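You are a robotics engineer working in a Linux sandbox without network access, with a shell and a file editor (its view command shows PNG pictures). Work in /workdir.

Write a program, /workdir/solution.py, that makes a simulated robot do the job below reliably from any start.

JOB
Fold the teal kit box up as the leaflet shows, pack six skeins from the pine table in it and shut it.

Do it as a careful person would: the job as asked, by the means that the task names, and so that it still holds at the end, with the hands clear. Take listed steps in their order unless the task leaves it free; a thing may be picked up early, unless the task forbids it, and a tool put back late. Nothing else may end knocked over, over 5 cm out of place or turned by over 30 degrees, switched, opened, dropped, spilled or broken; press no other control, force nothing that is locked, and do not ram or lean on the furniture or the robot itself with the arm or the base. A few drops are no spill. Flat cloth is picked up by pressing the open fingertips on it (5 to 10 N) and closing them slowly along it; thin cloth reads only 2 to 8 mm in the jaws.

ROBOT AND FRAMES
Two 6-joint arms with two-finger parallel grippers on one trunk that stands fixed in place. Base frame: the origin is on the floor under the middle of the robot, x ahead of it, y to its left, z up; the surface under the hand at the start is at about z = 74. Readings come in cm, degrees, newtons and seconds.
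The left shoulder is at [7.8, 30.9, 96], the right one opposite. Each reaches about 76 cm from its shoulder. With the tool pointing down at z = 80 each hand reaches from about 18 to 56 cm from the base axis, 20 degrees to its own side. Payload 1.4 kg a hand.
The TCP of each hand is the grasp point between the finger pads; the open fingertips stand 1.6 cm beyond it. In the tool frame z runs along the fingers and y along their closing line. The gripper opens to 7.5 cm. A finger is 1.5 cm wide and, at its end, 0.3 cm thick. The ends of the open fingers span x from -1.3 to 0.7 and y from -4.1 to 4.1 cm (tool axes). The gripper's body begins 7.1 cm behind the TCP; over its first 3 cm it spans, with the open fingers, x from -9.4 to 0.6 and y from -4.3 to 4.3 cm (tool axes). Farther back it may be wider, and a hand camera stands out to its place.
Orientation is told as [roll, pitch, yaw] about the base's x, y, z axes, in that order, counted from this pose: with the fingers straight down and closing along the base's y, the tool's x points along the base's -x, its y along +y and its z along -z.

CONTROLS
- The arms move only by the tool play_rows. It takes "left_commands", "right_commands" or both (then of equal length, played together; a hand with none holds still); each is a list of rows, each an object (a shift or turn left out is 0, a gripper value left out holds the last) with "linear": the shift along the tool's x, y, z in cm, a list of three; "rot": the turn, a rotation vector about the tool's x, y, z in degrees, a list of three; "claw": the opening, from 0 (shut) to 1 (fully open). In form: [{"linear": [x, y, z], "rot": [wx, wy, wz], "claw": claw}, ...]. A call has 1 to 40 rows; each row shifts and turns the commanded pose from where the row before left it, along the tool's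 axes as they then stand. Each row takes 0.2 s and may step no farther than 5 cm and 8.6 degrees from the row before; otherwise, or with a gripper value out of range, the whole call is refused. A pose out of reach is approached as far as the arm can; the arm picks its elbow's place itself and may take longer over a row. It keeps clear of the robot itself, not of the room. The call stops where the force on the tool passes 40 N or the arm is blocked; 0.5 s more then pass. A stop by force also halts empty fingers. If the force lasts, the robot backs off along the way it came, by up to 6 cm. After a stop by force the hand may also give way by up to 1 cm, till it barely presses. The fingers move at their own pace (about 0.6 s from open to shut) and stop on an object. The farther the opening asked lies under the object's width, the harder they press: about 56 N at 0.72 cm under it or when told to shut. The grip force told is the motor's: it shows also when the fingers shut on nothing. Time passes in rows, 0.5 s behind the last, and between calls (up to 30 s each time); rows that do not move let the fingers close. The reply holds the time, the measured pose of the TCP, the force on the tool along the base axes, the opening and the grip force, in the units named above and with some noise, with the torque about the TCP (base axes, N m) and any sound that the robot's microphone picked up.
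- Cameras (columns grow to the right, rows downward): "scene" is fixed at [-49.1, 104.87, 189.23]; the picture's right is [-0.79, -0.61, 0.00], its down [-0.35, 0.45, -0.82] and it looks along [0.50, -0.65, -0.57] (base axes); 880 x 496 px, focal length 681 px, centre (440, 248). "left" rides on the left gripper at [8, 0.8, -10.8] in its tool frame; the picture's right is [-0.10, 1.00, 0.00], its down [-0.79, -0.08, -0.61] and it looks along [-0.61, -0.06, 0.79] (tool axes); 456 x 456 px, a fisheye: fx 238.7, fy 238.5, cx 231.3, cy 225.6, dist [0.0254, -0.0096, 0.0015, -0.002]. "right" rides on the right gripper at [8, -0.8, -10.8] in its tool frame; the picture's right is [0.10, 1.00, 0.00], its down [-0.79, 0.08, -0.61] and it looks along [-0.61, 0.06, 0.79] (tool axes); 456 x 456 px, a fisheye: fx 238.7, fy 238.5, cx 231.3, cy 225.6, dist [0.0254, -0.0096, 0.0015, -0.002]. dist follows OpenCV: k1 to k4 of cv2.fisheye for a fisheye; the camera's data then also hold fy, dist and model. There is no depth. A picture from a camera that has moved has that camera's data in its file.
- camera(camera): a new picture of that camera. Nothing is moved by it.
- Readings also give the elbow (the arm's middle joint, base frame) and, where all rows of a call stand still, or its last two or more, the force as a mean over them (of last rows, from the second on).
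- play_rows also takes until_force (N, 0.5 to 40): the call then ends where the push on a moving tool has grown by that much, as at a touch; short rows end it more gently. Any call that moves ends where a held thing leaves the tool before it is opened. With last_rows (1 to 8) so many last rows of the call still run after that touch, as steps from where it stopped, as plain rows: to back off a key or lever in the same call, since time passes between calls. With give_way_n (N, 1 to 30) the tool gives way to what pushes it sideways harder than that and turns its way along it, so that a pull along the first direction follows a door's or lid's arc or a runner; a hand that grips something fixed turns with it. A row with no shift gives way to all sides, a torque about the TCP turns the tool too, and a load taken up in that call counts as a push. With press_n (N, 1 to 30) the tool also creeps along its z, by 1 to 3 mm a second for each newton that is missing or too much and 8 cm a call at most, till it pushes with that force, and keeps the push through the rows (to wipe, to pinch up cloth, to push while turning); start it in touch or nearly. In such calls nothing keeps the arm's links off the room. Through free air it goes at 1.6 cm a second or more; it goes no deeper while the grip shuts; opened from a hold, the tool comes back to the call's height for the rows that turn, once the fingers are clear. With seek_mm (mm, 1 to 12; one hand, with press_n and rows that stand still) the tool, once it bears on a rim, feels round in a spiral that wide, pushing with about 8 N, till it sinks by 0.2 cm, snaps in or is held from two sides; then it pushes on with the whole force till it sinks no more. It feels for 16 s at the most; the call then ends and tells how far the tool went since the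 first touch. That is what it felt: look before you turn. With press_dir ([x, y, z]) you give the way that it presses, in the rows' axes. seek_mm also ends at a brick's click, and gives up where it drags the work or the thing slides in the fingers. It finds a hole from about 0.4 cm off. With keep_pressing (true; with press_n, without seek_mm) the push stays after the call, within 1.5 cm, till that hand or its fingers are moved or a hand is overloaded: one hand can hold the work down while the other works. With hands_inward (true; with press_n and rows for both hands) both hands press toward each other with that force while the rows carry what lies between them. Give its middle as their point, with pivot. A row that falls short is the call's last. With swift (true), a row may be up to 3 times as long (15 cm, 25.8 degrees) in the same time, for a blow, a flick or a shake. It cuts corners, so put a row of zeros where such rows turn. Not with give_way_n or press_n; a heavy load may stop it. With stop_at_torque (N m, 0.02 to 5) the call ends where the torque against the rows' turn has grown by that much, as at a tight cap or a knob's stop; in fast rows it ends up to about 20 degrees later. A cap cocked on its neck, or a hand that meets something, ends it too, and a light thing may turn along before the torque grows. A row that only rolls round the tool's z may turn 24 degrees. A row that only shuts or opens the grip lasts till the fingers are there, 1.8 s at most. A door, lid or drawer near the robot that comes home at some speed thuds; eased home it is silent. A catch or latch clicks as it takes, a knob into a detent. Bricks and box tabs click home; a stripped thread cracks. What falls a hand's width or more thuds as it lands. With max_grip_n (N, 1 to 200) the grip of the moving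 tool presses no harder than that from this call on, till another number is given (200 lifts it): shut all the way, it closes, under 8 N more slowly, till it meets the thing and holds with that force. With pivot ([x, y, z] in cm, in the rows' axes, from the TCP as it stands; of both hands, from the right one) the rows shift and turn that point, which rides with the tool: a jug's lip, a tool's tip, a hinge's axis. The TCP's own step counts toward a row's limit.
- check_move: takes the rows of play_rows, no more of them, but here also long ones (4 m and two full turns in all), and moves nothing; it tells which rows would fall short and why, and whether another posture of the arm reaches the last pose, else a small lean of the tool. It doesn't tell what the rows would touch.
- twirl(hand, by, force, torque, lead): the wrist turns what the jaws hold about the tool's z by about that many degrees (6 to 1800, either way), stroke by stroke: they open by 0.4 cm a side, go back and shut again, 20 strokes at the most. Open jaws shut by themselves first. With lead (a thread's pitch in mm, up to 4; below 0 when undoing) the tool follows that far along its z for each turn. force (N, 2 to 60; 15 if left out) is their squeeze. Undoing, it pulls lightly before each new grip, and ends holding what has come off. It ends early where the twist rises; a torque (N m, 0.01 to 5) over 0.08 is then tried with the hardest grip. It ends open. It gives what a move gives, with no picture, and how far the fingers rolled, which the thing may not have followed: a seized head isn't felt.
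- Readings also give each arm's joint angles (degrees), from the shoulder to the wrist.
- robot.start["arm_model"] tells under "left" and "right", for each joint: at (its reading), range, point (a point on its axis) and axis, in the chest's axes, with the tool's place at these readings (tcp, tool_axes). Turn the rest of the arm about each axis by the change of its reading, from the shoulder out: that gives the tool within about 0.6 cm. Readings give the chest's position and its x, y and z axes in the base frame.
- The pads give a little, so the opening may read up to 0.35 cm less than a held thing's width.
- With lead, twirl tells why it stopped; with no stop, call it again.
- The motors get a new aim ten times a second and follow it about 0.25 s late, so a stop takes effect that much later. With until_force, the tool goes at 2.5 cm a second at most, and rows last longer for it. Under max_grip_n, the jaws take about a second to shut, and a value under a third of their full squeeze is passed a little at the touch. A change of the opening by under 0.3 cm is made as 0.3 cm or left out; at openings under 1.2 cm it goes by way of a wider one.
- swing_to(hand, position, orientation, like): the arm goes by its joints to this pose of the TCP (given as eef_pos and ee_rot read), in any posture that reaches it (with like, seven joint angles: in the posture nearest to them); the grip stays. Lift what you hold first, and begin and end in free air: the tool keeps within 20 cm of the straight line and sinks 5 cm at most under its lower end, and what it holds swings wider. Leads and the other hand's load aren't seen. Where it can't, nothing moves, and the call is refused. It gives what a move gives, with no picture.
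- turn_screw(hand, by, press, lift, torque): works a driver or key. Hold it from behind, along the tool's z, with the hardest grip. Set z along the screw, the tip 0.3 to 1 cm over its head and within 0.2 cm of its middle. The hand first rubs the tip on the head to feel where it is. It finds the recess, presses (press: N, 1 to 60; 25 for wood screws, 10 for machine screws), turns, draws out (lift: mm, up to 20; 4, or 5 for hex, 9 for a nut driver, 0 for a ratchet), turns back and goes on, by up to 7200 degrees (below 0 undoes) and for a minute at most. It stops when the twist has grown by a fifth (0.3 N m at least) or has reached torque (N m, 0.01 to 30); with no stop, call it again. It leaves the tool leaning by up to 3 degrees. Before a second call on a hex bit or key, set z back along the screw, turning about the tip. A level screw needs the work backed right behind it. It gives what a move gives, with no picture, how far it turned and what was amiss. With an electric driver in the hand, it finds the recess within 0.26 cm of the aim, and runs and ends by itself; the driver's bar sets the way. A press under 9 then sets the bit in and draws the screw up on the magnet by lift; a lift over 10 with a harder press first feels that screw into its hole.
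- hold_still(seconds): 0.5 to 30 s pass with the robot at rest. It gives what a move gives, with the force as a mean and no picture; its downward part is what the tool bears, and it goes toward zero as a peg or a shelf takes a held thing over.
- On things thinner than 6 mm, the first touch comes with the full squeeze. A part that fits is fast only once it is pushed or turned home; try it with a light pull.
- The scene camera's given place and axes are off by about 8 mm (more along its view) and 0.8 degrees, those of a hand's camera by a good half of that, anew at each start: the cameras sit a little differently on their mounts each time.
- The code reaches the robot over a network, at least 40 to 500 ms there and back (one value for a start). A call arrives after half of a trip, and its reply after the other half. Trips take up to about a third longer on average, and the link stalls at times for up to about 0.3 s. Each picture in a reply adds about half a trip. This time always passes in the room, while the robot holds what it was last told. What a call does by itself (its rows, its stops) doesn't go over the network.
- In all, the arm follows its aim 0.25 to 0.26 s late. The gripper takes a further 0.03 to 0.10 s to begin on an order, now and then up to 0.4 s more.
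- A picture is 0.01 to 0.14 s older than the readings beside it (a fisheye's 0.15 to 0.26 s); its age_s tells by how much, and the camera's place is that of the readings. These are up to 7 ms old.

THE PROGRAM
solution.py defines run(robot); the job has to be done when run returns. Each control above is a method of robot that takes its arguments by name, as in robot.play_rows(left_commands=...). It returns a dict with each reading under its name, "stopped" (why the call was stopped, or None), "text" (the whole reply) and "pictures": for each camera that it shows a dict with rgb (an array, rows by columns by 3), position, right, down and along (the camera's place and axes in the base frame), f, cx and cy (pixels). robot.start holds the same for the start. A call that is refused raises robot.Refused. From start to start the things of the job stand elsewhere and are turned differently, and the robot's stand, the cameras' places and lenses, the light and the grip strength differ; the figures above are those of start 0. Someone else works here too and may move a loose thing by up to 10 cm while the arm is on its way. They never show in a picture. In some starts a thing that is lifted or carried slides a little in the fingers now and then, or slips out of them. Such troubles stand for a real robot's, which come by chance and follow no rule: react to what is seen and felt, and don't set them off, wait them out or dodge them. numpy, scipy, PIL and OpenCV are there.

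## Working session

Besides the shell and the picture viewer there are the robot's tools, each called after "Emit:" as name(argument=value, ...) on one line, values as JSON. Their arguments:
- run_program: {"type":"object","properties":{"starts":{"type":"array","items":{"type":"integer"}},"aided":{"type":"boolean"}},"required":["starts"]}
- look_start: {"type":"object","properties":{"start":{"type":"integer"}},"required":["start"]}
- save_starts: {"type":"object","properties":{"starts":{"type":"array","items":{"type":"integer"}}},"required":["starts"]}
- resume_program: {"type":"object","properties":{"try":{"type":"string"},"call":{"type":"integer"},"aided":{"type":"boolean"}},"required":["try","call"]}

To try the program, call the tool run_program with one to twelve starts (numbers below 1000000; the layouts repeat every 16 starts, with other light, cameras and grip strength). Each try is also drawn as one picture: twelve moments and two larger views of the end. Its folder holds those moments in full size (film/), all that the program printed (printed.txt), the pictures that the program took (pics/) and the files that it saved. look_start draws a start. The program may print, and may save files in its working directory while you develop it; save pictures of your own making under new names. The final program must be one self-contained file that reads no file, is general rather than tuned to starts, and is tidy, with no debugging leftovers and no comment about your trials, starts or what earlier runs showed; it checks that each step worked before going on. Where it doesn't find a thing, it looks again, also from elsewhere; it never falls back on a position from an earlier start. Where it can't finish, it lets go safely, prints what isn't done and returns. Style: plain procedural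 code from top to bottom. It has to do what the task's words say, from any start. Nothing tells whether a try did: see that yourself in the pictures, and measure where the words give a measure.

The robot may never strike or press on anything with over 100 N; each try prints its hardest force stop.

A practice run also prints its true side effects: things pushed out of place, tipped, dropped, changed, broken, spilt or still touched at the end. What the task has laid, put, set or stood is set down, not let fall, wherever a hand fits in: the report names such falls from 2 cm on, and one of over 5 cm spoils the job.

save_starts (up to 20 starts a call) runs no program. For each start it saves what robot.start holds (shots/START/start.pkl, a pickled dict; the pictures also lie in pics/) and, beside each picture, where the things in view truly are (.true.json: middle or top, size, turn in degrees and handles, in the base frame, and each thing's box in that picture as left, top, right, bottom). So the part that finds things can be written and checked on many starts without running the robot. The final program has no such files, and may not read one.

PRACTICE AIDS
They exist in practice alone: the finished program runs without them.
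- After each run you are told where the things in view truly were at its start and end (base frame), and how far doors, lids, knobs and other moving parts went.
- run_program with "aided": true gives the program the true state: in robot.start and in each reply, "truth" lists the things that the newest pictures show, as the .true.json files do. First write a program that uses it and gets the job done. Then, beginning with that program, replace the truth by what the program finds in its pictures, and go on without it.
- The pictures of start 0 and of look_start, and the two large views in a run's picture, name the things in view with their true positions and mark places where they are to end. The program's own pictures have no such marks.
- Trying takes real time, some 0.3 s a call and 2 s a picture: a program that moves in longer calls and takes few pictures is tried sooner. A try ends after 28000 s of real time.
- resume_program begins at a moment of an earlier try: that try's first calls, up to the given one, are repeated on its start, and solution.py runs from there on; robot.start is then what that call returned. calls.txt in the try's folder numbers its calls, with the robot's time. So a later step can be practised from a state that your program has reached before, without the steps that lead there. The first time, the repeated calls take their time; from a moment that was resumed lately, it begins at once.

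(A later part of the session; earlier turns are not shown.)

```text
truly, at the start (base frame, cm): teal kit box middle [37.2, 6.8, 74.1], turned -91.0 degrees; skein middle [50.5, 26.7, 75.3], turned -84.0 degrees; teal kit box inside top [37.4, 6.8, 74.3], turned -91.0 degrees; skein middle [27.3, -16.4, 75.3], turned -53.0 degrees; skein middle [38.5, -15.7, 75.3], turned -5.0 degrees; skein middle [48.7, -16.3, 75.3], turned 33.0 degrees; skein middle [30.5, 31.8, 75.3], turned 164.0 degrees; skein middle [39.3, 32.1, 75.3], turned -128.0 degrees; teal kit box left front ear middle [28.0, 19.0, 74.1], turned to -0.0 degrees (shut 90.0, open 0.0); teal kit box left side middle [37.5, 18.8, 74.1], turned to 0.0 degrees (shut 90.0, open 0.0); short flipper middle [33.6, -52.7, 75.0], turned -87.0 degrees; long flipper middle [24.2, -53.0, 74.9], turned -94.0 degrees; teal kit box front wall middle [27.9, 7.0, 74.1], turned to -0.0 degrees (shut 90.0, open 0.0); teal kit box wall top middle [25.3, 7.0, 74.1], turned to -0.0 degrees (shut 90.0, open 0.0); teal kit box inner wall middle [22.6, 7.1, 74.1], turned to -0.0 degrees (shut 90.0, open 0.0); turtle tail middle [42.5, -50.8, 74.8], turned -90.0 degrees
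truly, at the end (base frame, cm): teal kit box inside top [34.4, 5.3, 74.3], turned -92.0 degrees; teal kit box left side middle [34.6, 14.9, 76.5], turned to 89.7 degrees (shut 90.0, open 0.0); teal kit box left lid wing middle [35.1, 14.3, 76.7], turned to 93.9 degrees (shut 90.0, open 0.0); leaf pair middle [27.5, 46.8, 79.5], turned 0.0 degrees; teal kit box wall top middle [27.6, 5.6, 78.9], turned to 80.6 degrees (shut 90.0, open 0.0); teal kit box lid middle [34.9, 5.3, 78.5], turned to 95.4 degrees (shut 90.0, open 0.0); teal kit box inner wall middle [28.0, 5.5, 76.7], turned to 98.4 degrees (shut 90.0, open 0.0); teal kit box front wall middle [27.3, 5.6, 76.5], turned to 89.5 degrees (shut 90.0, open 0.0); teal kit box lid flap middle [28.5, 5.5, 76.3], turned to 84.3 degrees (shut 90.0, open 0.0); teal kit box right side middle [33.8, -4.4, 76.5], turned to 89.7 degrees (shut 90.0, open 0.0); teal kit box back wall middle [41.2, 5.0, 76.5], turned to 87.6 degrees (shut 90.0, open 0.0); leaf pair middle [27.5, 52.0, 79.5], turned 0.0 degrees; turtle tail middle [42.5, -50.8, 74.8], turned -90.0 degrees; short flipper middle [33.6, -52.7, 75.0], turned -87.0 degrees; leaflet middle [64.0, -32.2, 87.3], turned -91.0 degrees; long flipper middle [24.2, -53.0, 74.9], turned -94.0 degrees
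truly, parts that move: teal kit box left front ear turns from 90 (shut) to 0 (open) degrees: -0 at the start, -76 to 151 on the way, 89.6 at the end; teal kit box left side turns from 90 (shut) to 0 (open) degrees: 0 at the start, 0 to 160 on the way, 89.7 at the end; teal kit box front wall turns from 90 (shut) to 0 (open) degrees: -0 at the start, -0 to 90.6 on the way, 89.5 at the end; teal kit box wall top turns from 90 (shut) to 0 (open) degrees: -0 at the start, -0.2 to 98.3 on the way, 80.6 at the end; teal kit box inner wall turns from 90 (shut) to 0 (open) degrees: -0 at the start, -0 to 110.2 on the way, 98.4 at the end; teal kit box left back ear turns from 90 (shut) to 0 (open) degrees: 0 at the start, -76 to 151.1 on the way, 89.4 at the end; teal kit box right side turns from 90 (shut) to 0 (open) degrees: 0 at the start, 0 to 159.8 on the way, 89.7 at the end; teal kit box back wall turns from 90 (shut) to 0 (open) degrees: -0 at the start, -1 to 90.5 on the way, 87.6 at the end

start 1004: the program ran to its end; ended at 1477 s after 821 calls; force stops 0; side effects: none; picture: runs/092_start1004/film.png
truly, at the start (base frame, cm): teal kit box middle [43.7, -4.8, 74.1], turned -82.0 degrees; skein middle [48.4, 17.5, 75.3], turned -141.0 degrees; teal kit box inside top [43.9, -4.8, 74.3], turned -82.0 degrees; skein middle [38.5, -29.1, 75.3], turned -38.0 degrees; skein middle [61.2, 16.5, 75.3], turned -87.0 degrees; skein middle [49.5, -33.5, 75.3], turned 11.0 degrees; skein middle [27.2, -27.0, 75.3], turned -55.0 degrees; skein middle [37.1, 18.2, 75.3], turned 175.0 degrees; teal kit box right front ear middle [35.9, -18.0, 74.1], turned to -0.0 degrees (shut 90.0, open 0.0); leaf pair middle [32.5, 42.2, 79.5], turned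 0.0 degrees; leaf pair middle [32.5, 47.4, 79.5], turned 0.0 degrees; teal kit box right side middle [45.3, -16.7, 74.1], turned to 0.0 degrees (shut 90.0, open 0.0); leaf pair middle [32.5, 37.0, 79.5], turned 0.0 degrees; teal kit box front wall middle [34.5, -6.0, 74.1], turned to -0.0 degrees (shut 90.0, open 0.0); teal kit box wall top middle [31.9, -6.4, 74.1], turned to -0.0 degrees (shut 90.0, open 0.0); leaf pair middle [32.5, 52.6, 79.5], turned 0.0 degrees
truly, at the end (base frame, cm): teal kit box inside top [34.2, 0.5, 74.3], turned -89.0 degrees; leaf pair middle [32.5, 31.8, 79.5], turned 0.0 degrees; leaf pair middle [32.5, 37.0, 79.5], turned 0.0 degrees; leaf pair middle [32.5, 42.2, 79.5], turned 0.0 degrees; teal kit box left side middle [33.9, 10.1, 76.5], turned to 89.6 degrees (shut 90.0, open 0.0); teal kit box left lid wing middle [34.4, 9.5, 76.9], turned to 94.8 degrees (shut 90.0, open 0.0); leaf stand middle [32.5, 42.2, 75.5], turned -90.0 degrees; teal kit box right side middle [34.2, -9.2, 76.5], turned to 89.5 degrees (shut 90.0, open 0.0); teal kit box right lid wing middle [34.7, -8.6, 76.9], turned to 93.9 degrees (shut 90.0, open 0.0); leaf pair middle [32.5, 47.4, 79.5], turned 0.0 degrees; leaf pair middle [32.5, 52.6, 79.5], turned 0.0 degrees; teal kit box lid middle [34.8, 0.5, 78.7], turned to 94.2 degrees (shut 90.0, open 0.0); teal kit box wall top middle [27.5, 0.4, 78.9], turned to 80.9 degrees (shut 90.0, open 0.0); teal kit box lid flap middle [28.3, 0.4, 76.6], turned to 85.5 degrees (shut 90.0, open 0.0); teal kit box inner wall middle [27.8, 0.4, 76.6], turned to 98.1 degrees (shut 90.0, open 0.0); teal kit box front wall middle [27.1, 0.4, 76.5], turned to 89.5 degrees (shut 90.0, open 0.0)
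truly, parts that move: teal kit box right front ear turns from 90 (shut) to 0 (open) degrees: -0 at the start, -76.3 to 150.8 on the way, 89.6 at the end; teal kit box right side turns from 90 (shut) to 0 (open) degrees: 0 at the start, 0 to 160.1 on the way, 89.5 at the end; teal kit box front wall turns from 90 (shut) to 0 (open) degrees: -0 at the start, -0 to 90.6 on the way, 89.5 at the end; teal kit box wall top turns from 90 (shut) to 0 (open) degrees: -0 at the start, -0 to 98.3 on the way, 80.9 at the end; teal kit box inner wall turns from 90 (shut) to 0 (open) degrees: -0 at the start, -0 to 109.9 on the way, 98.1 at the end; teal kit box left side turns from 90 (shut) to 0 (open) degrees: 0 at the start, 0 to 160.4 on the way, 89.6 at the end; teal kit box left front ear turns from 90 (shut) to 0 (open) degrees: -0 at the start, -77.3 to 151.2 on the way, 89.6 at the end; teal kit box left back ear turns from 90 (shut) to 0 (open) degrees: 0 at the start, -77.3 to 151.2 on the way, 89.4 at the end

start 1005: the program ran to its end; ended at 1273 s after 795 calls; force stops 0; side effects: none; picture: runs/092_start1005/film.png
truly, at the start (base frame, cm): teal kit box middle [39.3, -2.9, 74.1], turned -81.0 degrees; skein middle [27.8, -26.4, 75.3], turned -69.0 degrees; teal kit box inside top [39.4, -2.9, 74.3], turned -81.0 degrees; skein middle [54.0, 23.6, 75.3], turned -97.0 degrees; skein middle [27.9, 20.9, 75.3], turned -180.0 degrees; skein middle [47.5, -26.8, 75.3], turned 8.0 degrees; skein middle [44.5, 20.1, 75.3], turned -111.0 degrees; skein middle [38.9, -27.1, 75.3], turned -27.0 degrees; teal kit box left side middle [37.3, 9.0, 74.1], turned to 0.0 degrees (shut 90.0, open 0.0); teal kit box left front ear middle [27.9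, 7.4, 74.1], turned to -0.0 degrees (shut 90.0, open 0.0); teal kit box left back ear middle [46.4, 10.4, 74.1], turned to 0.0 degrees (shut 90.0, open 0.0); leaf pair middle [27.5, 36.8, 79.5], turned 0.0 degrees; long flipper middle [24.2, -63.0, 74.9], turned -94.0 degrees; teal kit box left lid wing middle [55.5, 10.9, 74.1], turned to 0.0 degrees (shut 90.0, open 0.0); short flipper middle [33.6, -62.7, 75.0], turned -87.0 degrees; teal kit box front wall middle [30.1, -4.4, 74.1], turned to -0.0 degrees (shut 90.0, open 0.0)
truly, at the end (base frame, cm): teal kit box inside top [34.1, 0.7, 74.3], turned -90.0 degrees; leaf pair middle [27.5, 36.8, 79.5], turned 0.0 degrees; leaf pair middle [27.5, 42.0, 79.5], turned 0.0 degrees; teal kit box left side middle [33.9, 10.3, 76.5], turned to 89.5 degrees (shut 90.0, open 0.0); teal kit box left lid wing middle [34.4, 9.7, 76.9], turned to 95.4 degrees (shut 90.0, open 0.0); teal kit box right side middle [34.0, -9.0, 76.5], turned to 89.9 degrees (shut 90.0, open 0.0); teal kit box right lid wing middle [34.4, -8.4, 76.9], turned to 94.7 degrees (shut 90.0, open 0.0); leaf pair middle [27.5, 47.2, 79.5], turned 0.0 degrees; leaf stand middle [27.5, 47.2, 75.5], turned -90.0 degrees; leaf pair middle [27.5, 52.4, 79.5], turned 0.0 degrees; teal kit box lid middle [34.7, 0.7, 78.6], turned to 94.5 degrees (shut 90.0, open 0.0); teal kit box wall top middle [27.3, 0.7, 78.9], turned to 79.1 degrees (shut 90.0, open 0.0); teal kit box inner wall middle [27.7, 0.7, 76.7], turned to 99.9 degrees (shut 90.0, open 0.0); teal kit box lid flap middle [28.2, 0.7, 76.5], turned to 85.2 degrees (shut 90.0, open 0.0); teal kit box front wall middle [27.0, 0.7, 76.5], turned to 89.5 degrees (shut 90.0, open 0.0); teal kit box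 back wall middle [41.0, 0.7, 76.5], turned to 87.5 degrees (shut 90.0, open 0.0)
truly, parts that move: teal kit box left side turns from 90 (shut) to 0 (open) degrees: 0 at the start, 0 to 160.2 on the way, 89.5 at the end; teal kit box left front ear turns from 90 (shut) to 0 (open) degrees: -0 at the start, -76.7 to 151.3 on the way, 89.6 at the end; teal kit box left back ear turns from 90 (shut) to 0 (open) degrees: 0 at the start, -76.6 to 151.1 on the way, 89.4 at the end; teal kit box left lid wing turns from 90 (shut) to 0 (open) degrees: 0 at the start, -1 to 162.9 on the way, 95.4 at the end; teal kit box front wall turns from 90 (shut) to 0 (open) degrees: -0 at the start, -0 to 90.6 on the way, 89.5 at the end; teal kit box right front ear turns from 90 (shut) to 0 (open) degrees: -0 at the start, -75.7 to 151.7 on the way, 89.6 at the end; teal kit box right side turns from 90 (shut) to 0 (open) degrees: 0 at the start, 0 to 159.9 on the way, 89.9 at the end; teal kit box back wall turns from 90 (shut) to 0 (open) degrees: -0 at the start, -1 to 90.5 on the way, 87.5 at the end

start 1006: the program ran to its end; ended at 1320 s after 790 calls; force stops 0; side effects: none; picture: runs/092_start1006/film.png
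truly, at the start (base frame, cm): teal kit box middle [37.6, -0.9, 74.1], turned -81.0 degrees; skein middle [39.2, -24.3, 75.3], turned -27.0 degrees; teal kit box inside top [37.8, -0.9, 74.3], turned -81.0 degrees; skein middle [47.1, -21.5, 75.3], turned 6.0 degrees; skein middle [30.0, -23.0, 75.3], turned -75.0 degrees; skein middle [53.0, 19.8, 75.3], turned -93.0 degrees; skein middle [29.1, 19.1, 75.3], turned -178.0 degrees; skein middle [40.4, 20.4, 75.3], turned -125.0 degrees; leaf pair middle [27.5, 47.2, 79.5], turned 0.0 degrees; leaf pair middle [27.5, 42.0, 79.5], turned 0.0 degrees; leaf pair middle [27.5, 52.4, 79.5], turned 0.0 degrees; leaf pair middle [27.5, 36.8, 79.5], turned 0.0 degrees; teal kit box right front ear middle [30.2, -14.3, 74.1], turned to -0.0 degrees (shut 90.0, open 0.0); leaf pair middle [27.5, 57.6, 79.5], turned 0.0 degrees; teal kit box right side middle [39.6, -12.8, 74.1], turned to 0.0 degrees (shut 90.0, open 0.0); leaf stand middle [27.5, 47.2, 75.5], turned -90.0 degrees
truly, at the end (base frame, cm): teal kit box inside top [34.4, 0.2, 74.3], turned -89.0 degrees; leaf pair middle [27.5, 36.8, 79.5], turned 0.0 degrees; leaf pair middle [27.5, 42.0, 79.5], turned 0.0 degrees; teal kit box left side middle [34.1, 9.9, 76.5], turned to 89.6 degrees (shut 90.0, open 0.0); teal kit box left lid wing middle [34.5, 9.3, 76.9], turned to 94.5 degrees (shut 90.0, open 0.0); teal kit box right side middle [34.4, -9.4, 76.5], turned to 89.6 degrees (shut 90.0, open 0.0); teal kit box right lid wing middle [34.9, -8.8, 76.9], turned to 94.7 degrees (shut 90.0, open 0.0); leaf pair middle [27.5, 47.2, 79.5], turned 0.0 degrees; leaf stand middle [27.5, 47.2, 75.5], turned -90.0 degrees; leaf pair middle [27.5, 52.4, 79.5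], turned 0.0 degrees; teal kit box lid middle [34.9, 0.2, 78.7], turned to 94.0 degrees (shut 90.0, open 0.0); teal kit box wall top middle [27.6, 0.1, 78.9], turned to 80.9 degrees (shut 90.0, open 0.0); teal kit box lid flap middle [28.5, 0.1, 76.6], turned to 85.7 degrees (shut 90.0, open 0.0); teal kit box inner wall middle [28.0, 0.1, 76.6], turned to 98.2 degrees (shut 90.0, open 0.0); teal kit box front wall middle [27.3, 0.1, 76.5], turned to 89.5 degrees (shut 90.0, open 0.0); teal kit box back wall middle [41.3, 0.4, 76.5], turned to 87.4 degrees (shut 90.0, open 0.0)
truly, parts that move: teal kit box right front ear turns from 90 (shut) to 0 (open) degrees: -0 at the start, -75.2 to 151.1 on the way, 89.6 at the end; teal kit box right side turns from 90 (shut) to 0 (open) degrees: 0 at the start, 0 to 159.7 on the way, 89.6 at the end; teal kit box left side turns from 90 (shut) to 0 (open) degrees: 0 at the start, 0 to 160.5 on the way, 89.6 at the end; teal kit box left front ear turns from 90 (shut) to 0 (open) degrees: -0 at the start, -77.9 to 150.8 on the way, 89.6 at the end; teal kit box front wall turns from 90 (shut) to 0 (open) degrees: -0 at the start, -0.1 to 90.6 on the way, 89.5 at the end; teal kit box left back ear turns from 90 (shut) to 0 (open) degrees: 0 at the start, -77.8 to 150.4 on the way, 89.4 at the end; teal kit box back wall turns from 90 (shut) to 0 (open) degrees: -0 at the start, -0.9 to 90.5 on the way, 87.4 at the end; teal kit box wall top turns from 90 (shut) to 0 (open) degrees: -0 at the start, -0.1 to 98.4 on the way, 80.9 at the end

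start 1007: the program ran to its end; ended at 1358 s after 730 calls; force stops 0; side effects: none; picture: runs/092_start1007/film.png
truly, at the start (base frame, cm): teal kit box middle [43.9, 3.3, 74.1], turned -80.0 degrees; skein middle [49.0, -23.9, 75.3], turned 23.0 degrees; teal kit box inside top [44.1, 3.3, 74.3], turned -80.0 degrees; skein middle [55.5, 25.9, 75.3], turned -87.0 degrees; skein middle [38.5, -22.6, 75.3], turned -45.0 degrees; skein middle [34.8, 25.8, 75.3], turned 178.0 degrees; skein middle [29.4, -16.7, 75.3], turned -39.0 degrees; skein middle [44.5, 26.0, 75.3], turned -138.0 degrees; teal kit box right front ear middle [36.6, -10.2, 74.1], turned to -0.0 degrees (shut 90.0, open 0.0); teal kit box inner wall middle [29.5, 0.8, 74.1], turned to -0.0 degrees (shut 90.0, open 0.0); teal kit box wall top middle [32.1, 1.3, 74.1], turned to -0.0 degrees (shut 90.0, open 0.0); teal kit box front wall middle [34.8, 1.7, 74.1], turned to -0.0 degrees (shut 90.0, open 0.0); leaf pair middle [32.5, 47.0, 79.5], turned 0.0 degrees; leaf pair middle [32.5, 52.2, 79.5], turned 0.0 degrees; leaf pair middle [32.5, 41.8, 79.5], turned 0.0 degrees; teal kit box right side middle [45.9, -8.6, 74.1], turned to 0.0 degrees (shut 90.0, open 0.0)
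truly, at the end (base frame, cm): teal kit box inside top [34.1, 0.3, 74.3], turned -91.0 degrees; leaf pair middle [32.5, 41.8, 79.5], turned 0.0 degrees; teal kit box left side middle [34.1, 9.9, 76.5], turned to 90.0 degrees (shut 90.0, open 0.0); teal kit box left lid wing middle [34.5, 9.3, 76.8], turned to 94.8 degrees (shut 90.0, open 0.0); teal kit box right side middle [33.7, -9.4, 76.5], turned to 89.6 degrees (shut 90.0, open 0.0); teal kit box right lid wing middle [34.2, -8.8, 76.8], turned to 93.7 degrees (shut 90.0, open 0.0); leaf pair middle [32.5, 47.0, 79.5], turned 0.0 degrees; leaf pair middle [32.5, 52.2, 79.5], turned 0.0 degrees; teal kit box wall top middle [27.3, 0.4, 78.9], turned to 81.4 degrees (shut 90.0, open 0.0); teal kit box lid middle [34.6, 0.3, 78.5], turned to 95.0 degrees (shut 90.0, open 0.0); leaf stand middle [32.5, 52.2, 75.5], turned -90.0 degrees; teal kit box inner wall middle [27.7, 0.4, 76.6], turned to 97.6 degrees (shut 90.0, open 0.0); teal kit box lid flap middle [28.1, 0.4, 76.3], turned to 84.7 degrees (shut 90.0, open 0.0); teal kit box front wall middle [27.0, 0.4, 76.5], turned to 89.5 degrees (shut 90.0, open 0.0); teal kit box back wall middle [40.9, 0.1, 76.5], turned to 87.8 degrees (shut 90.0, open 0.0); leaf pair middle [32.5, 57.4, 79.5], turned 0.0 degrees
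truly, parts that move: teal kit box right front ear turns from 90 (shut) to 0 (open) degrees: -0 at the start, -76.3 to 151.5 on the way, 89.6 at the end; teal kit box inner wall turns from 90 (shut) to 0 (open) degrees: -0 at the start, -0.1 to 110 on the way, 97.6 at the end; teal kit box wall top turns from 90 (shut) to 0 (open) degrees: -0 at the start, -0.6 to 98.2 on the way, 81.4 at the end; teal kit box front wall turns from 90 (shut) to 0 (open) degrees: -0 at the start, -0 to 90.6 on the way, 89.5 at the end; teal kit box right side turns from 90 (shut) to 0 (open) degrees: 0 at the start, 0 to 160.1 on the way, 89.6 at the end; teal kit box left front ear turns from 90 (shut) to 0 (open) degrees: -0 at the start, -77.1 to 151 on the way, 89.6 at the end; teal kit box left side turns from 90 (shut) to 0 (open) degrees: 0 at the start, 0 to 160.3 on the way, 90 at the end; teal kit box left back ear turns from 90 (shut) to 0 (open) degrees: 0 at the start, -77 to 151.1 on the way, 89.4 at the end

start 1008: the program ran to its end; ended at 1303 s after 763 calls; force stops 0; side effects: none; picture: runs/092_start1008/film.png
truly, at the start (base frame, cm): teal kit box middle [45.6, -8.0, 74.1], turned -67.0 degrees; skein middle [35.0, -28.5, 75.3], turned -88.0 degrees; teal kit box inside top [45.8, -8.0, 74.3], turned -67.0 degrees; skein middle [45.0, 17.9, 75.3], turned 171.0 degrees; skein middle [42.3, -30.1, 75.3], turned -27.0 degrees; skein middle [53.2, 16.0, 75.3], turned -110.0 degrees; skein middle [52.6, -27.5, 75.3], turned 31.0 degrees; skein middle [67.1, 16.0, 75.3], turned -102.0 degrees; leaf pair middle [37.5, 47.4, 79.5], turned 0.0 degrees; leaf pair middle [37.5, 52.6, 79.5], turned 0.0 degrees; leaf pair middle [37.5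, 42.2, 79.5], turned 0.0 degrees; leaf pair middle [37.5, 37.0, 79.5], turned 0.0 degrees; leaf stand middle [37.5, 42.2, 75.5], turned -90.0 degrees; white planter middle [49.5, 54.5, 76.7], turned -90.0 degrees; leaf pair middle [37.5, 31.8, 79.5], turned 0.0 degrees; teal kit box inner wall middle [32.2, -13.7, 74.1], turned to -0.0 degrees (shut 90.0, open 0.0)
truly, at the end (base frame, cm): teal kit box inside top [34.3, 0.6, 74.3], turned -89.0 degrees; leaf pair middle [37.5, 31.8, 79.5], turned 0.0 degrees; leaf pair middle [37.5, 37.0, 79.5], turned 0.0 degrees; leaf pair middle [37.5, 42.2, 79.5], turned 0.0 degrees; teal kit box left side middle [34.0, 10.3, 76.5], turned to 90.4 degrees (shut 90.0, open 0.0); teal kit box left lid wing middle [34.4, 9.7, 76.9], turned to 93.8 degrees (shut 90.0, open 0.0); teal kit box right side middle [34.2, -9.0, 76.5], turned to 89.4 degrees (shut 90.0, open 0.0); leaf stand middle [37.5, 42.2, 75.5], turned -90.0 degrees; teal kit box right lid wing middle [34.7, -8.5, 76.9], turned to 93.3 degrees (shut 90.0, open 0.0); leaf pair middle [37.5, 47.4, 79.5], turned 0.0 degrees; teal kit box lid middle [34.8, 0.6, 78.7], turned to 93.9 degrees (shut 90.0, open 0.0); teal kit box wall top middle [27.5, 0.5, 78.9], turned to 80.6 degrees (shut 90.0, open 0.0); leaf pair middle [37.5, 52.6, 79.5], turned 0.0 degrees; teal kit box lid flap middle [28.3, 0.6, 76.6], turned to 85.8 degrees (shut 90.0, open 0.0); teal kit box inner wall middle [27.9, 0.6, 76.7], turned to 98.4 degrees (shut 90.0, open 0.0); teal kit box front wall middle [27.2, 0.5, 76.5], turned to 89.5 degrees (shut 90.0, open 0.0)
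truly, parts that move: teal kit box inner wall turns from 90 (shut) to 0 (open) degrees: -0 at the start, -0 to 111.9 on the way, 98.4 at the end; teal kit box wall top turns from 90 (shut) to 0 (open) degrees: -0 at the start, -0.2 to 98.3 on the way, 80.6 at the end; teal kit box front wall turns from 90 (shut) to 0 (open) degrees: -0 at the start, -0 to 90.6 on the way, 89.5 at the end; teal kit box right front ear turns from 90 (shut) to 0 (open) degrees: -0 at the start, -77.6 to 151.1 on the way, 89.6 at the end; teal kit box left side turns from 90 (shut) to 0 (open) degrees: 0 at the start, 0 to 160.4 on the way, 90.4 at the end; teal kit box left front ear turns from 90 (shut) to 0 (open) degrees: -0 at the start, -77.5 to 150.4 on the way, 89.6 at the end; teal kit box left back ear turns from 90 (shut) to 0 (open) degrees: 0 at the start, -77.5 to 151.3 on the way, 89.4 at the end; teal kit box right side turns from 90 (shut) to 0 (open) degrees: 0 at the start, 0 to 160.5 on the way, 89.4 at the end

start 1009: the program ran to its end; ended at 1405 s after 834 calls; force stops 0; side effects: none; picture: runs/092_start1009/film.png
truly, at the start (base frame, cm): teal kit box middle [37.3, -3.4, 74.1], turned -81.0 degrees; skein middle [36.5, 20.0, 75.3], turned -168.0 degrees; teal kit box inside top [37.4, -3.4, 74.3], turned -81.0 degrees; skein middle [45.1, 20.4, 75.3], turned -124.0 degrees; skein middle [57.9, 20.7, 75.3], turned -76.0 degrees; skein middle [52.0, -22.5, 75.3], turned 23.0 degrees; skein middle [36.9, -27.2, 75.3], turned -85.0 degrees; skein middle [44.2, -25.5, 75.3], turned -23.0 degrees; leaf pair middle [32.5, 47.2, 79.5], turned 0.0 degrees; leaf pair middle [32.5, 42.0, 79.5], turned 0.0 degrees; leaf pair middle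 [32.5, 52.4, 79.5], turned 0.0 degrees; leaf pair middle [32.5, 36.8, 79.5], turned 0.0 degrees; long flipper middle [29.2, -63.0, 74.9], turned -94.0 degrees; short flipper middle [38.6, -62.7, 75.0], turned -87.0 degrees; leaf stand middle [32.5, 47.2, 75.5], turned -90.0 degrees; leaf pair middle [32.5, 57.6, 79.5], turned 0.0 degrees
truly, at the end (base frame, cm): teal kit box inside top [34.2, 0.5, 74.3], turned -90.0 degrees; leaf pair middle [32.5, 36.8, 79.5], turned 0.0 degrees; leaf pair middle [32.5, 42.0, 79.5], turned 0.0 degrees; teal kit box left side middle [34.0, 10.2, 76.5], turned to 89.9 degrees (shut 90.0, open 0.0); teal kit box left lid wing middle [34.5, 9.6, 76.9], turned to 93.8 degrees (shut 90.0, open 0.0); teal kit box right side middle [34.1, -9.2, 76.5], turned to 89.5 degrees (shut 90.0, open 0.0); leaf pair middle [32.5, 47.2, 79.5], turned 0.0 degrees; leaf stand middle [32.5, 47.2, 75.5], turned -90.0 degrees; leaf pair middle [32.5, 52.4, 79.5], turned 0.0 degrees; teal kit box lid middle [34.8, 0.5, 78.6], turned to 94.5 degrees (shut 90.0, open 0.0); teal kit box wall top middle [27.5, 0.4, 78.9], turned to 79.1 degrees (shut 90.0, open 0.0); teal kit box inner wall middle [27.8, 0.5, 76.7], turned to 99.8 degrees (shut 90.0, open 0.0); teal kit box lid flap middle [28.3, 0.5, 76.5], turned to 85.2 degrees (shut 90.0, open 0.0); teal kit box front wall middle [27.1, 0.4, 76.5], turned to 89.5 degrees (shut 90.0, open 0.0); teal kit box back wall middle [41.1, 0.6, 76.5], turned to 87.4 degrees (shut 90.0, open 0.0); leaf pair middle [32.5, 57.6, 79.5], turned 0.0 degrees
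truly, parts that move: teal kit box left side turns from 90 (shut) to 0 (open) degrees: 0 at the start, 0 to 160.1 on the way, 89.9 at the end; teal kit box right front ear turns from 90 (shut) to 0 (open) degrees: -0 at the start, -76.8 to 150.8 on the way, 89.6 at the end; teal kit box right side turns from 90 (shut) to 0 (open) degrees: 0 at the start, 0 to 160.2 on the way, 89.5 at the end; teal kit box right back ear turns from 90 (shut) to 0 (open) degrees: 0 at the start, -76.8 to 151.8 on the way, 89.4 at the end; teal kit box left back ear turns from 90 (shut) to 0 (open) degrees: 0 at the start, -76.4 to 151.1 on the way, 89.4 at the end; teal kit box left front ear turns from 90 (shut) to 0 (open) degrees: -0 at the start, -76.5 to 151.3 on the way, 89.6 at the end; teal kit box back wall turns from 90 (shut) to 0 (open) degrees: -0 at the start, -0.9 to 90.5 on the way, 87.4 at the end; teal kit box front wall turns from 90 (shut) to 0 (open) degrees: -0 at the start, -0.1 to 90.6 on the way, 89.5 at the end

start 1010: the program ran to its end; ended at 1389 s after 792 calls; force stops 0; side effects: none; picture: runs/092_start1010/film.png
truly, at the start (base frame, cm): teal kit box middle [32.5, -4.9, 74.1], turned -97.0 degrees; skein middle [47.7, -28.4, 75.3], turned -8.0 degrees; teal kit box inside top [32.6, -4.9, 74.3], turned -97.0 degrees; skein middle [41.2, 15.8, 75.3], turned -141.0 degrees; skein middle [27.2, -29.0, 75.3], turned -44.0 degrees; skein middle [32.3, 14.8, 75.3], turned -171.0 degrees; skein middle [62.3, 9.3, 75.3], turned -82.0 degrees; skein middle [36.8, -28.5, 75.3], turned -7.0 degrees; leaf pair middle [27.5, 42.2, 79.5], turned 0.0 degrees; leaf pair middle [27.5, 47.4, 79.5], turned 0.0 degrees; leaf pair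 middle [27.5, 37.0, 79.5], turned 0.0 degrees; leaf pair middle [27.5, 52.6, 79.5], turned 0.0 degrees; teal kit box right side middle [30.9, -16.8, 74.1], turned to 0.0 degrees (shut 90.0, open 0.0); leaf pair middle [27.5, 31.8, 79.5], turned 0.0 degrees; leaf stand middle [27.5, 42.2, 75.5], turned -90.0 degrees; teal kit box right back ear middle [40.1, -17.9, 74.1], turned to 0.0 degrees (shut 90.0, open 0.0)
truly, at the end (base frame, cm): teal kit box inside top [34.2, 1.0, 74.3], turned -90.0 degrees; leaf pair middle [27.5, 31.8, 79.5], turned 0.0 degrees; leaf pair middle [27.5, 37.0, 79.5], turned 0.0 degrees; leaf pair middle [27.5, 42.2, 79.5], turned 0.0 degrees; teal kit box left side middle [34.1, 10.6, 76.5], turned to 89.4 degrees (shut 90.0, open 0.0); teal kit box left lid wing middle [34.5, 10.1, 77.0], turned to 92.6 degrees (shut 90.0, open 0.0); leaf stand middle [27.5, 42.2, 75.5], turned -90.0 degrees; teal kit box right side middle [33.9, -8.7, 76.5], turned to 89.3 degrees (shut 90.0, open 0.0); teal kit box right lid wing middle [34.4, -8.1, 77.0], turned to 95.4 degrees (shut 90.0, open 0.0); leaf pair middle [27.5, 47.4, 79.5], turned 0.0 degrees; teal kit box lid middle [34.7, 1.0, 78.8], turned to 93.1 degrees (shut 90.0, open 0.0); teal kit box wall top middle [27.4, 1.0, 78.9], turned to 80.9 degrees (shut 90.0, open 0.0); leaf pair middle [27.5, 52.6, 79.5], turned 0.0 degrees; teal kit box lid flap middle [28.2, 1.0, 76.8], turned to 86.5 degrees (shut 90.0, open 0.0); teal kit box inner wall middle [27.8, 1.0, 76.6], turned to 98.1 degrees (shut 90.0, open 0.0); teal kit box front wall middle [27.1, 1.0, 76.5], turned to 89.5 degrees (shut 90.0, open 0.0)
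truly, parts that move: teal kit box right side turns from 90 (shut) to 0 (open) degrees: 0 at the start, 0 to 159.9 on the way, 89.3 at the end; teal kit box right back ear turns from 90 (shut) to 0 (open) degrees: 0 at the start, -75.6 to 150.9 on the way, 89.4 at the end; teal kit box right front ear turns from 90 (shut) to 0 (open) degrees: -0 at the start, -75.7 to 150.9 on the way, 89.6 at the end; teal kit box left side turns from 90 (shut) to 0 (open) degrees: 0 at the start, 0 to 160.3 on the way, 89.4 at the end; teal kit box left back ear turns from 90 (shut) to 0 (open) degrees: 0 at the start, -77.1 to 151.6 on the way, 89.4 at the end; teal kit box back wall turns from 90 (shut) to 0 (open) degrees: -0 at the start, -0.9 to 90.5 on the way, 87.4 at the end; teal kit box left front ear turns from 90 (shut) to 0 (open) degrees: -0 at the start, -77.1 to 150.6 on the way, 89.6 at the end; teal kit box left lid wing turns from 90 (shut) to 0 (open) degrees: 0 at the start, -0.2 to 160.1 on the way, 92.6 at the end

start 1011: the program ran to its end; ended at 1267 s after 772 calls; force stops 0; side effects: none; picture: runs/092_start1011/film.png
truly, at the start (base frame, cm): teal kit box middle [39.6, -1.9, 74.1], turned -110.0 degrees; skein middle [29.2, -20.4, 75.3], turned -94.0 degrees; teal kit box inside top [39.7, -1.9, 74.3], turned -110.0 degrees; skein middle [50.9, -26.3, 75.3], turned 29.0 degrees; skein middle [28.3, 20.6, 75.3], turned -148.0 degrees; skein middle [40.6, -24.9, 75.3], turned -34.0 degrees; skein middle [48.2, 21.3, 75.3], turned -133.0 degrees; skein middle [69.5, 10.7, 75.3], turned -111.0 degrees; leaf pair middle [32.5, 52.4, 79.5], turned 0.0 degrees; leaf pair middle [32.5, 47.2, 79.5], turned 0.0 degrees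; leaf pair middle [32.5, 57.6, 79.5], turned 0.0 degrees; leaf pair middle [32.5, 42.0, 79.5], turned 0.0 degrees; leaf stand middle [32.5, 47.2, 75.5], turned -90.0 degrees; teal kit box right side middle [35.5, -13.2, 74.1], turned to 0.0 degrees (shut 90.0, open 0.0); teal kit box right back ear middle [44.2, -16.3, 74.1], turned to 0.0 degrees (shut 90.0, open 0.0); leaf pair middle [32.5, 36.8, 79.5], turned 0.0 degrees
truly, at the end (base frame, cm): teal kit box inside top [34.1, 0.9, 74.3], turned -89.0 degrees; leaf pair middle [32.5, 36.8, 79.5], turned 0.0 degrees; leaf pair middle [32.5, 42.0, 79.5], turned 0.0 degrees; teal kit box left side middle [33.8, 10.6, 76.5], turned to 89.5 degrees (shut 90.0, open 0.0); teal kit box left lid wing middle [34.3, 10.0, 76.9], turned to 92.5 degrees (shut 90.0, open 0.0); teal kit box right side middle [34.1, -8.7, 76.5], turned to 90.3 degrees (shut 90.0, open 0.0); leaf pair middle [32.5, 47.2, 79.5], turned 0.0 degrees; leaf stand middle [32.5, 47.2, 75.5], turned -90.0 degrees; leaf pair middle [32.5, 52.4, 79.5], turned 0.0 degrees; teal kit box lid middle [34.6, 0.9, 78.6], turned to 94.3 degrees (shut 90.0, open 0.0); teal kit box wall top middle [27.3, 0.8, 78.9], turned to 80.4 degrees (shut 90.0, open 0.0); teal kit box inner wall middle [27.7, 0.8, 76.7], turned to 98.6 degrees (shut 90.0, open 0.0); teal kit box lid flap middle [28.2, 0.8, 76.5], turned to 85.4 degrees (shut 90.0, open 0.0); teal kit box front wall middle [27.0, 0.8, 76.5], turned to 89.5 degrees (shut 90.0, open 0.0); teal kit box back wall middle [40.9, 1.0, 76.5], turned to 87.5 degrees (shut 90.0, open 0.0); leaf pair middle [32.5, 57.6, 79.5], turned 0.0 degrees
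truly, parts that move: teal kit box right side turns from 90 (shut) to 0 (open) degrees: 0 at the start, 0 to 160.5 on the way, 90.3 at the end; teal kit box right back ear turns from 90 (shut) to 0 (open) degrees: 0 at the start, -77.7 to 150.1 on the way, 89.4 at the end; teal kit box right front ear turns from 90 (shut) to 0 (open) degrees: -0 at the start, -77.7 to 151.5 on the way, 89.6 at the end; teal kit box left front ear turns from 90 (shut) to 0 (open) degrees: -0 at the start, -77.3 to 150.8 on the way, 89.6 at the end; teal kit box back wall turns from 90 (shut) to 0 (open) degrees: -0 at the start, -1 to 90.5 on the way, 87.5 at the end; teal kit box left side turns from 90 (shut) to 0 (open) degrees: 0 at the start, 0 to 160.4 on the way, 89.5 at the end; teal kit box front wall turns from 90 (shut) to 0 (open) degrees: -0 at the start, -0 to 90.6 on the way, 89.5 at the end; teal kit box wall top turns from 90 (shut) to 0 (open) degrees: -0 at the start, -0.7 to 98.1 on the way, 80.4 at the end
```

```bash
cd /workdir; cmp solution.py final/v1.py && echo same; wc -c runs/092_*/printed.txt; ls runs/092_start1000 runs/092_start1000/film; ls runs/092_start1000/pics | tail -12; ls runs/092_start1000/pics | wc -l; tail -5 runs/092_start1000/calls.txt
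```

```text
same
0 runs/092_start1000/printed.txt
0 runs/092_start1001/printed.txt
0 runs/092_start1002/printed.txt
0 runs/092_start1003/printed.txt
0 runs/092_start1004/printed.txt
0 runs/092_start1005/printed.txt
0 runs/092_start1006/printed.txt
0 runs/092_start1007/printed.txt
0 runs/092_start1008/printed.txt
0 runs/092_start1009/printed.txt
0 runs/092_start1010/printed.txt
0 runs/092_start1011/printed.txt
0 total
runs/092_start1000:
calls.txt
film
film.png
pics
printed.txt
solution.py

runs/092_start1000/film:
00_0s.png
01_50s.png
02_88s.png
03_145s.png
04_229s.png
05_327s.png
06_507s.png
07_664s.png
08_817s.png
09_1011s.png
10_1181s.png
11_1419s.png
774_right.json
774_right.png
789_right.json
789_right.png
791_right.json
791_right.png
793_right.json
793_right.png
797_right.json
797_right.png
833_left.json
833_left.png
218
768 1409.8 s hold_still
769 1412.5 s play_rows
770 1412.7 s camera
771 1417.7 s play_rows
772 1418.6 s swing_to
```

```bash
cd /workdir; cat > dev/sheet.py <<'E'
import sys,glob,cv2,numpy as np
run=sys.argv[1]; tiles=[]
for d in sorted(glob.glob(f'runs/{run}_start*')):
    pics=sorted(glob.glob(d+'/pics/*.png'),key=lambda p:int(p.split('/')[-1].split('_')[0]))
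    a=cv2.resize(cv2.imread(pics[-3]),(300,300)); b=cv2.resize(cv2.imread(pics[-1]),(300,300))
    t=np.hstack([a,b]); cv2.putText(t,d.split('start')[1],(4,20),0,.7,(255,255,255),2); tiles.append(t)
while len(tiles)%3: tiles.append(tiles[0]*0)
cv2.imwrite('tmp/sheet.png',np.vstack([np.hstack(tiles[i:i+3]) for i in range(0,len(tiles),3)]))
tiles=[]
for d in sorted(glob.glob(f'runs/{run}_start*')):
    t=cv2.resize(cv2.imread(sorted(glob.glob(d+'/film/11_*.png'))[0]),(560,316)); cv2.putText(t,d.split('start')[1],(4,300),0,.7,(255,255,255),2); tiles.append(t)
while len(tiles)%3: tiles.append(tiles[0]*0)
cv2.imwrite('tmp/ends.png',np.vstack([np.hstack(tiles[i:i+3]) for i in range(0,len(tiles),3)]))
E
python3 dev/sheet.py 092
```

```text
(no output)
```

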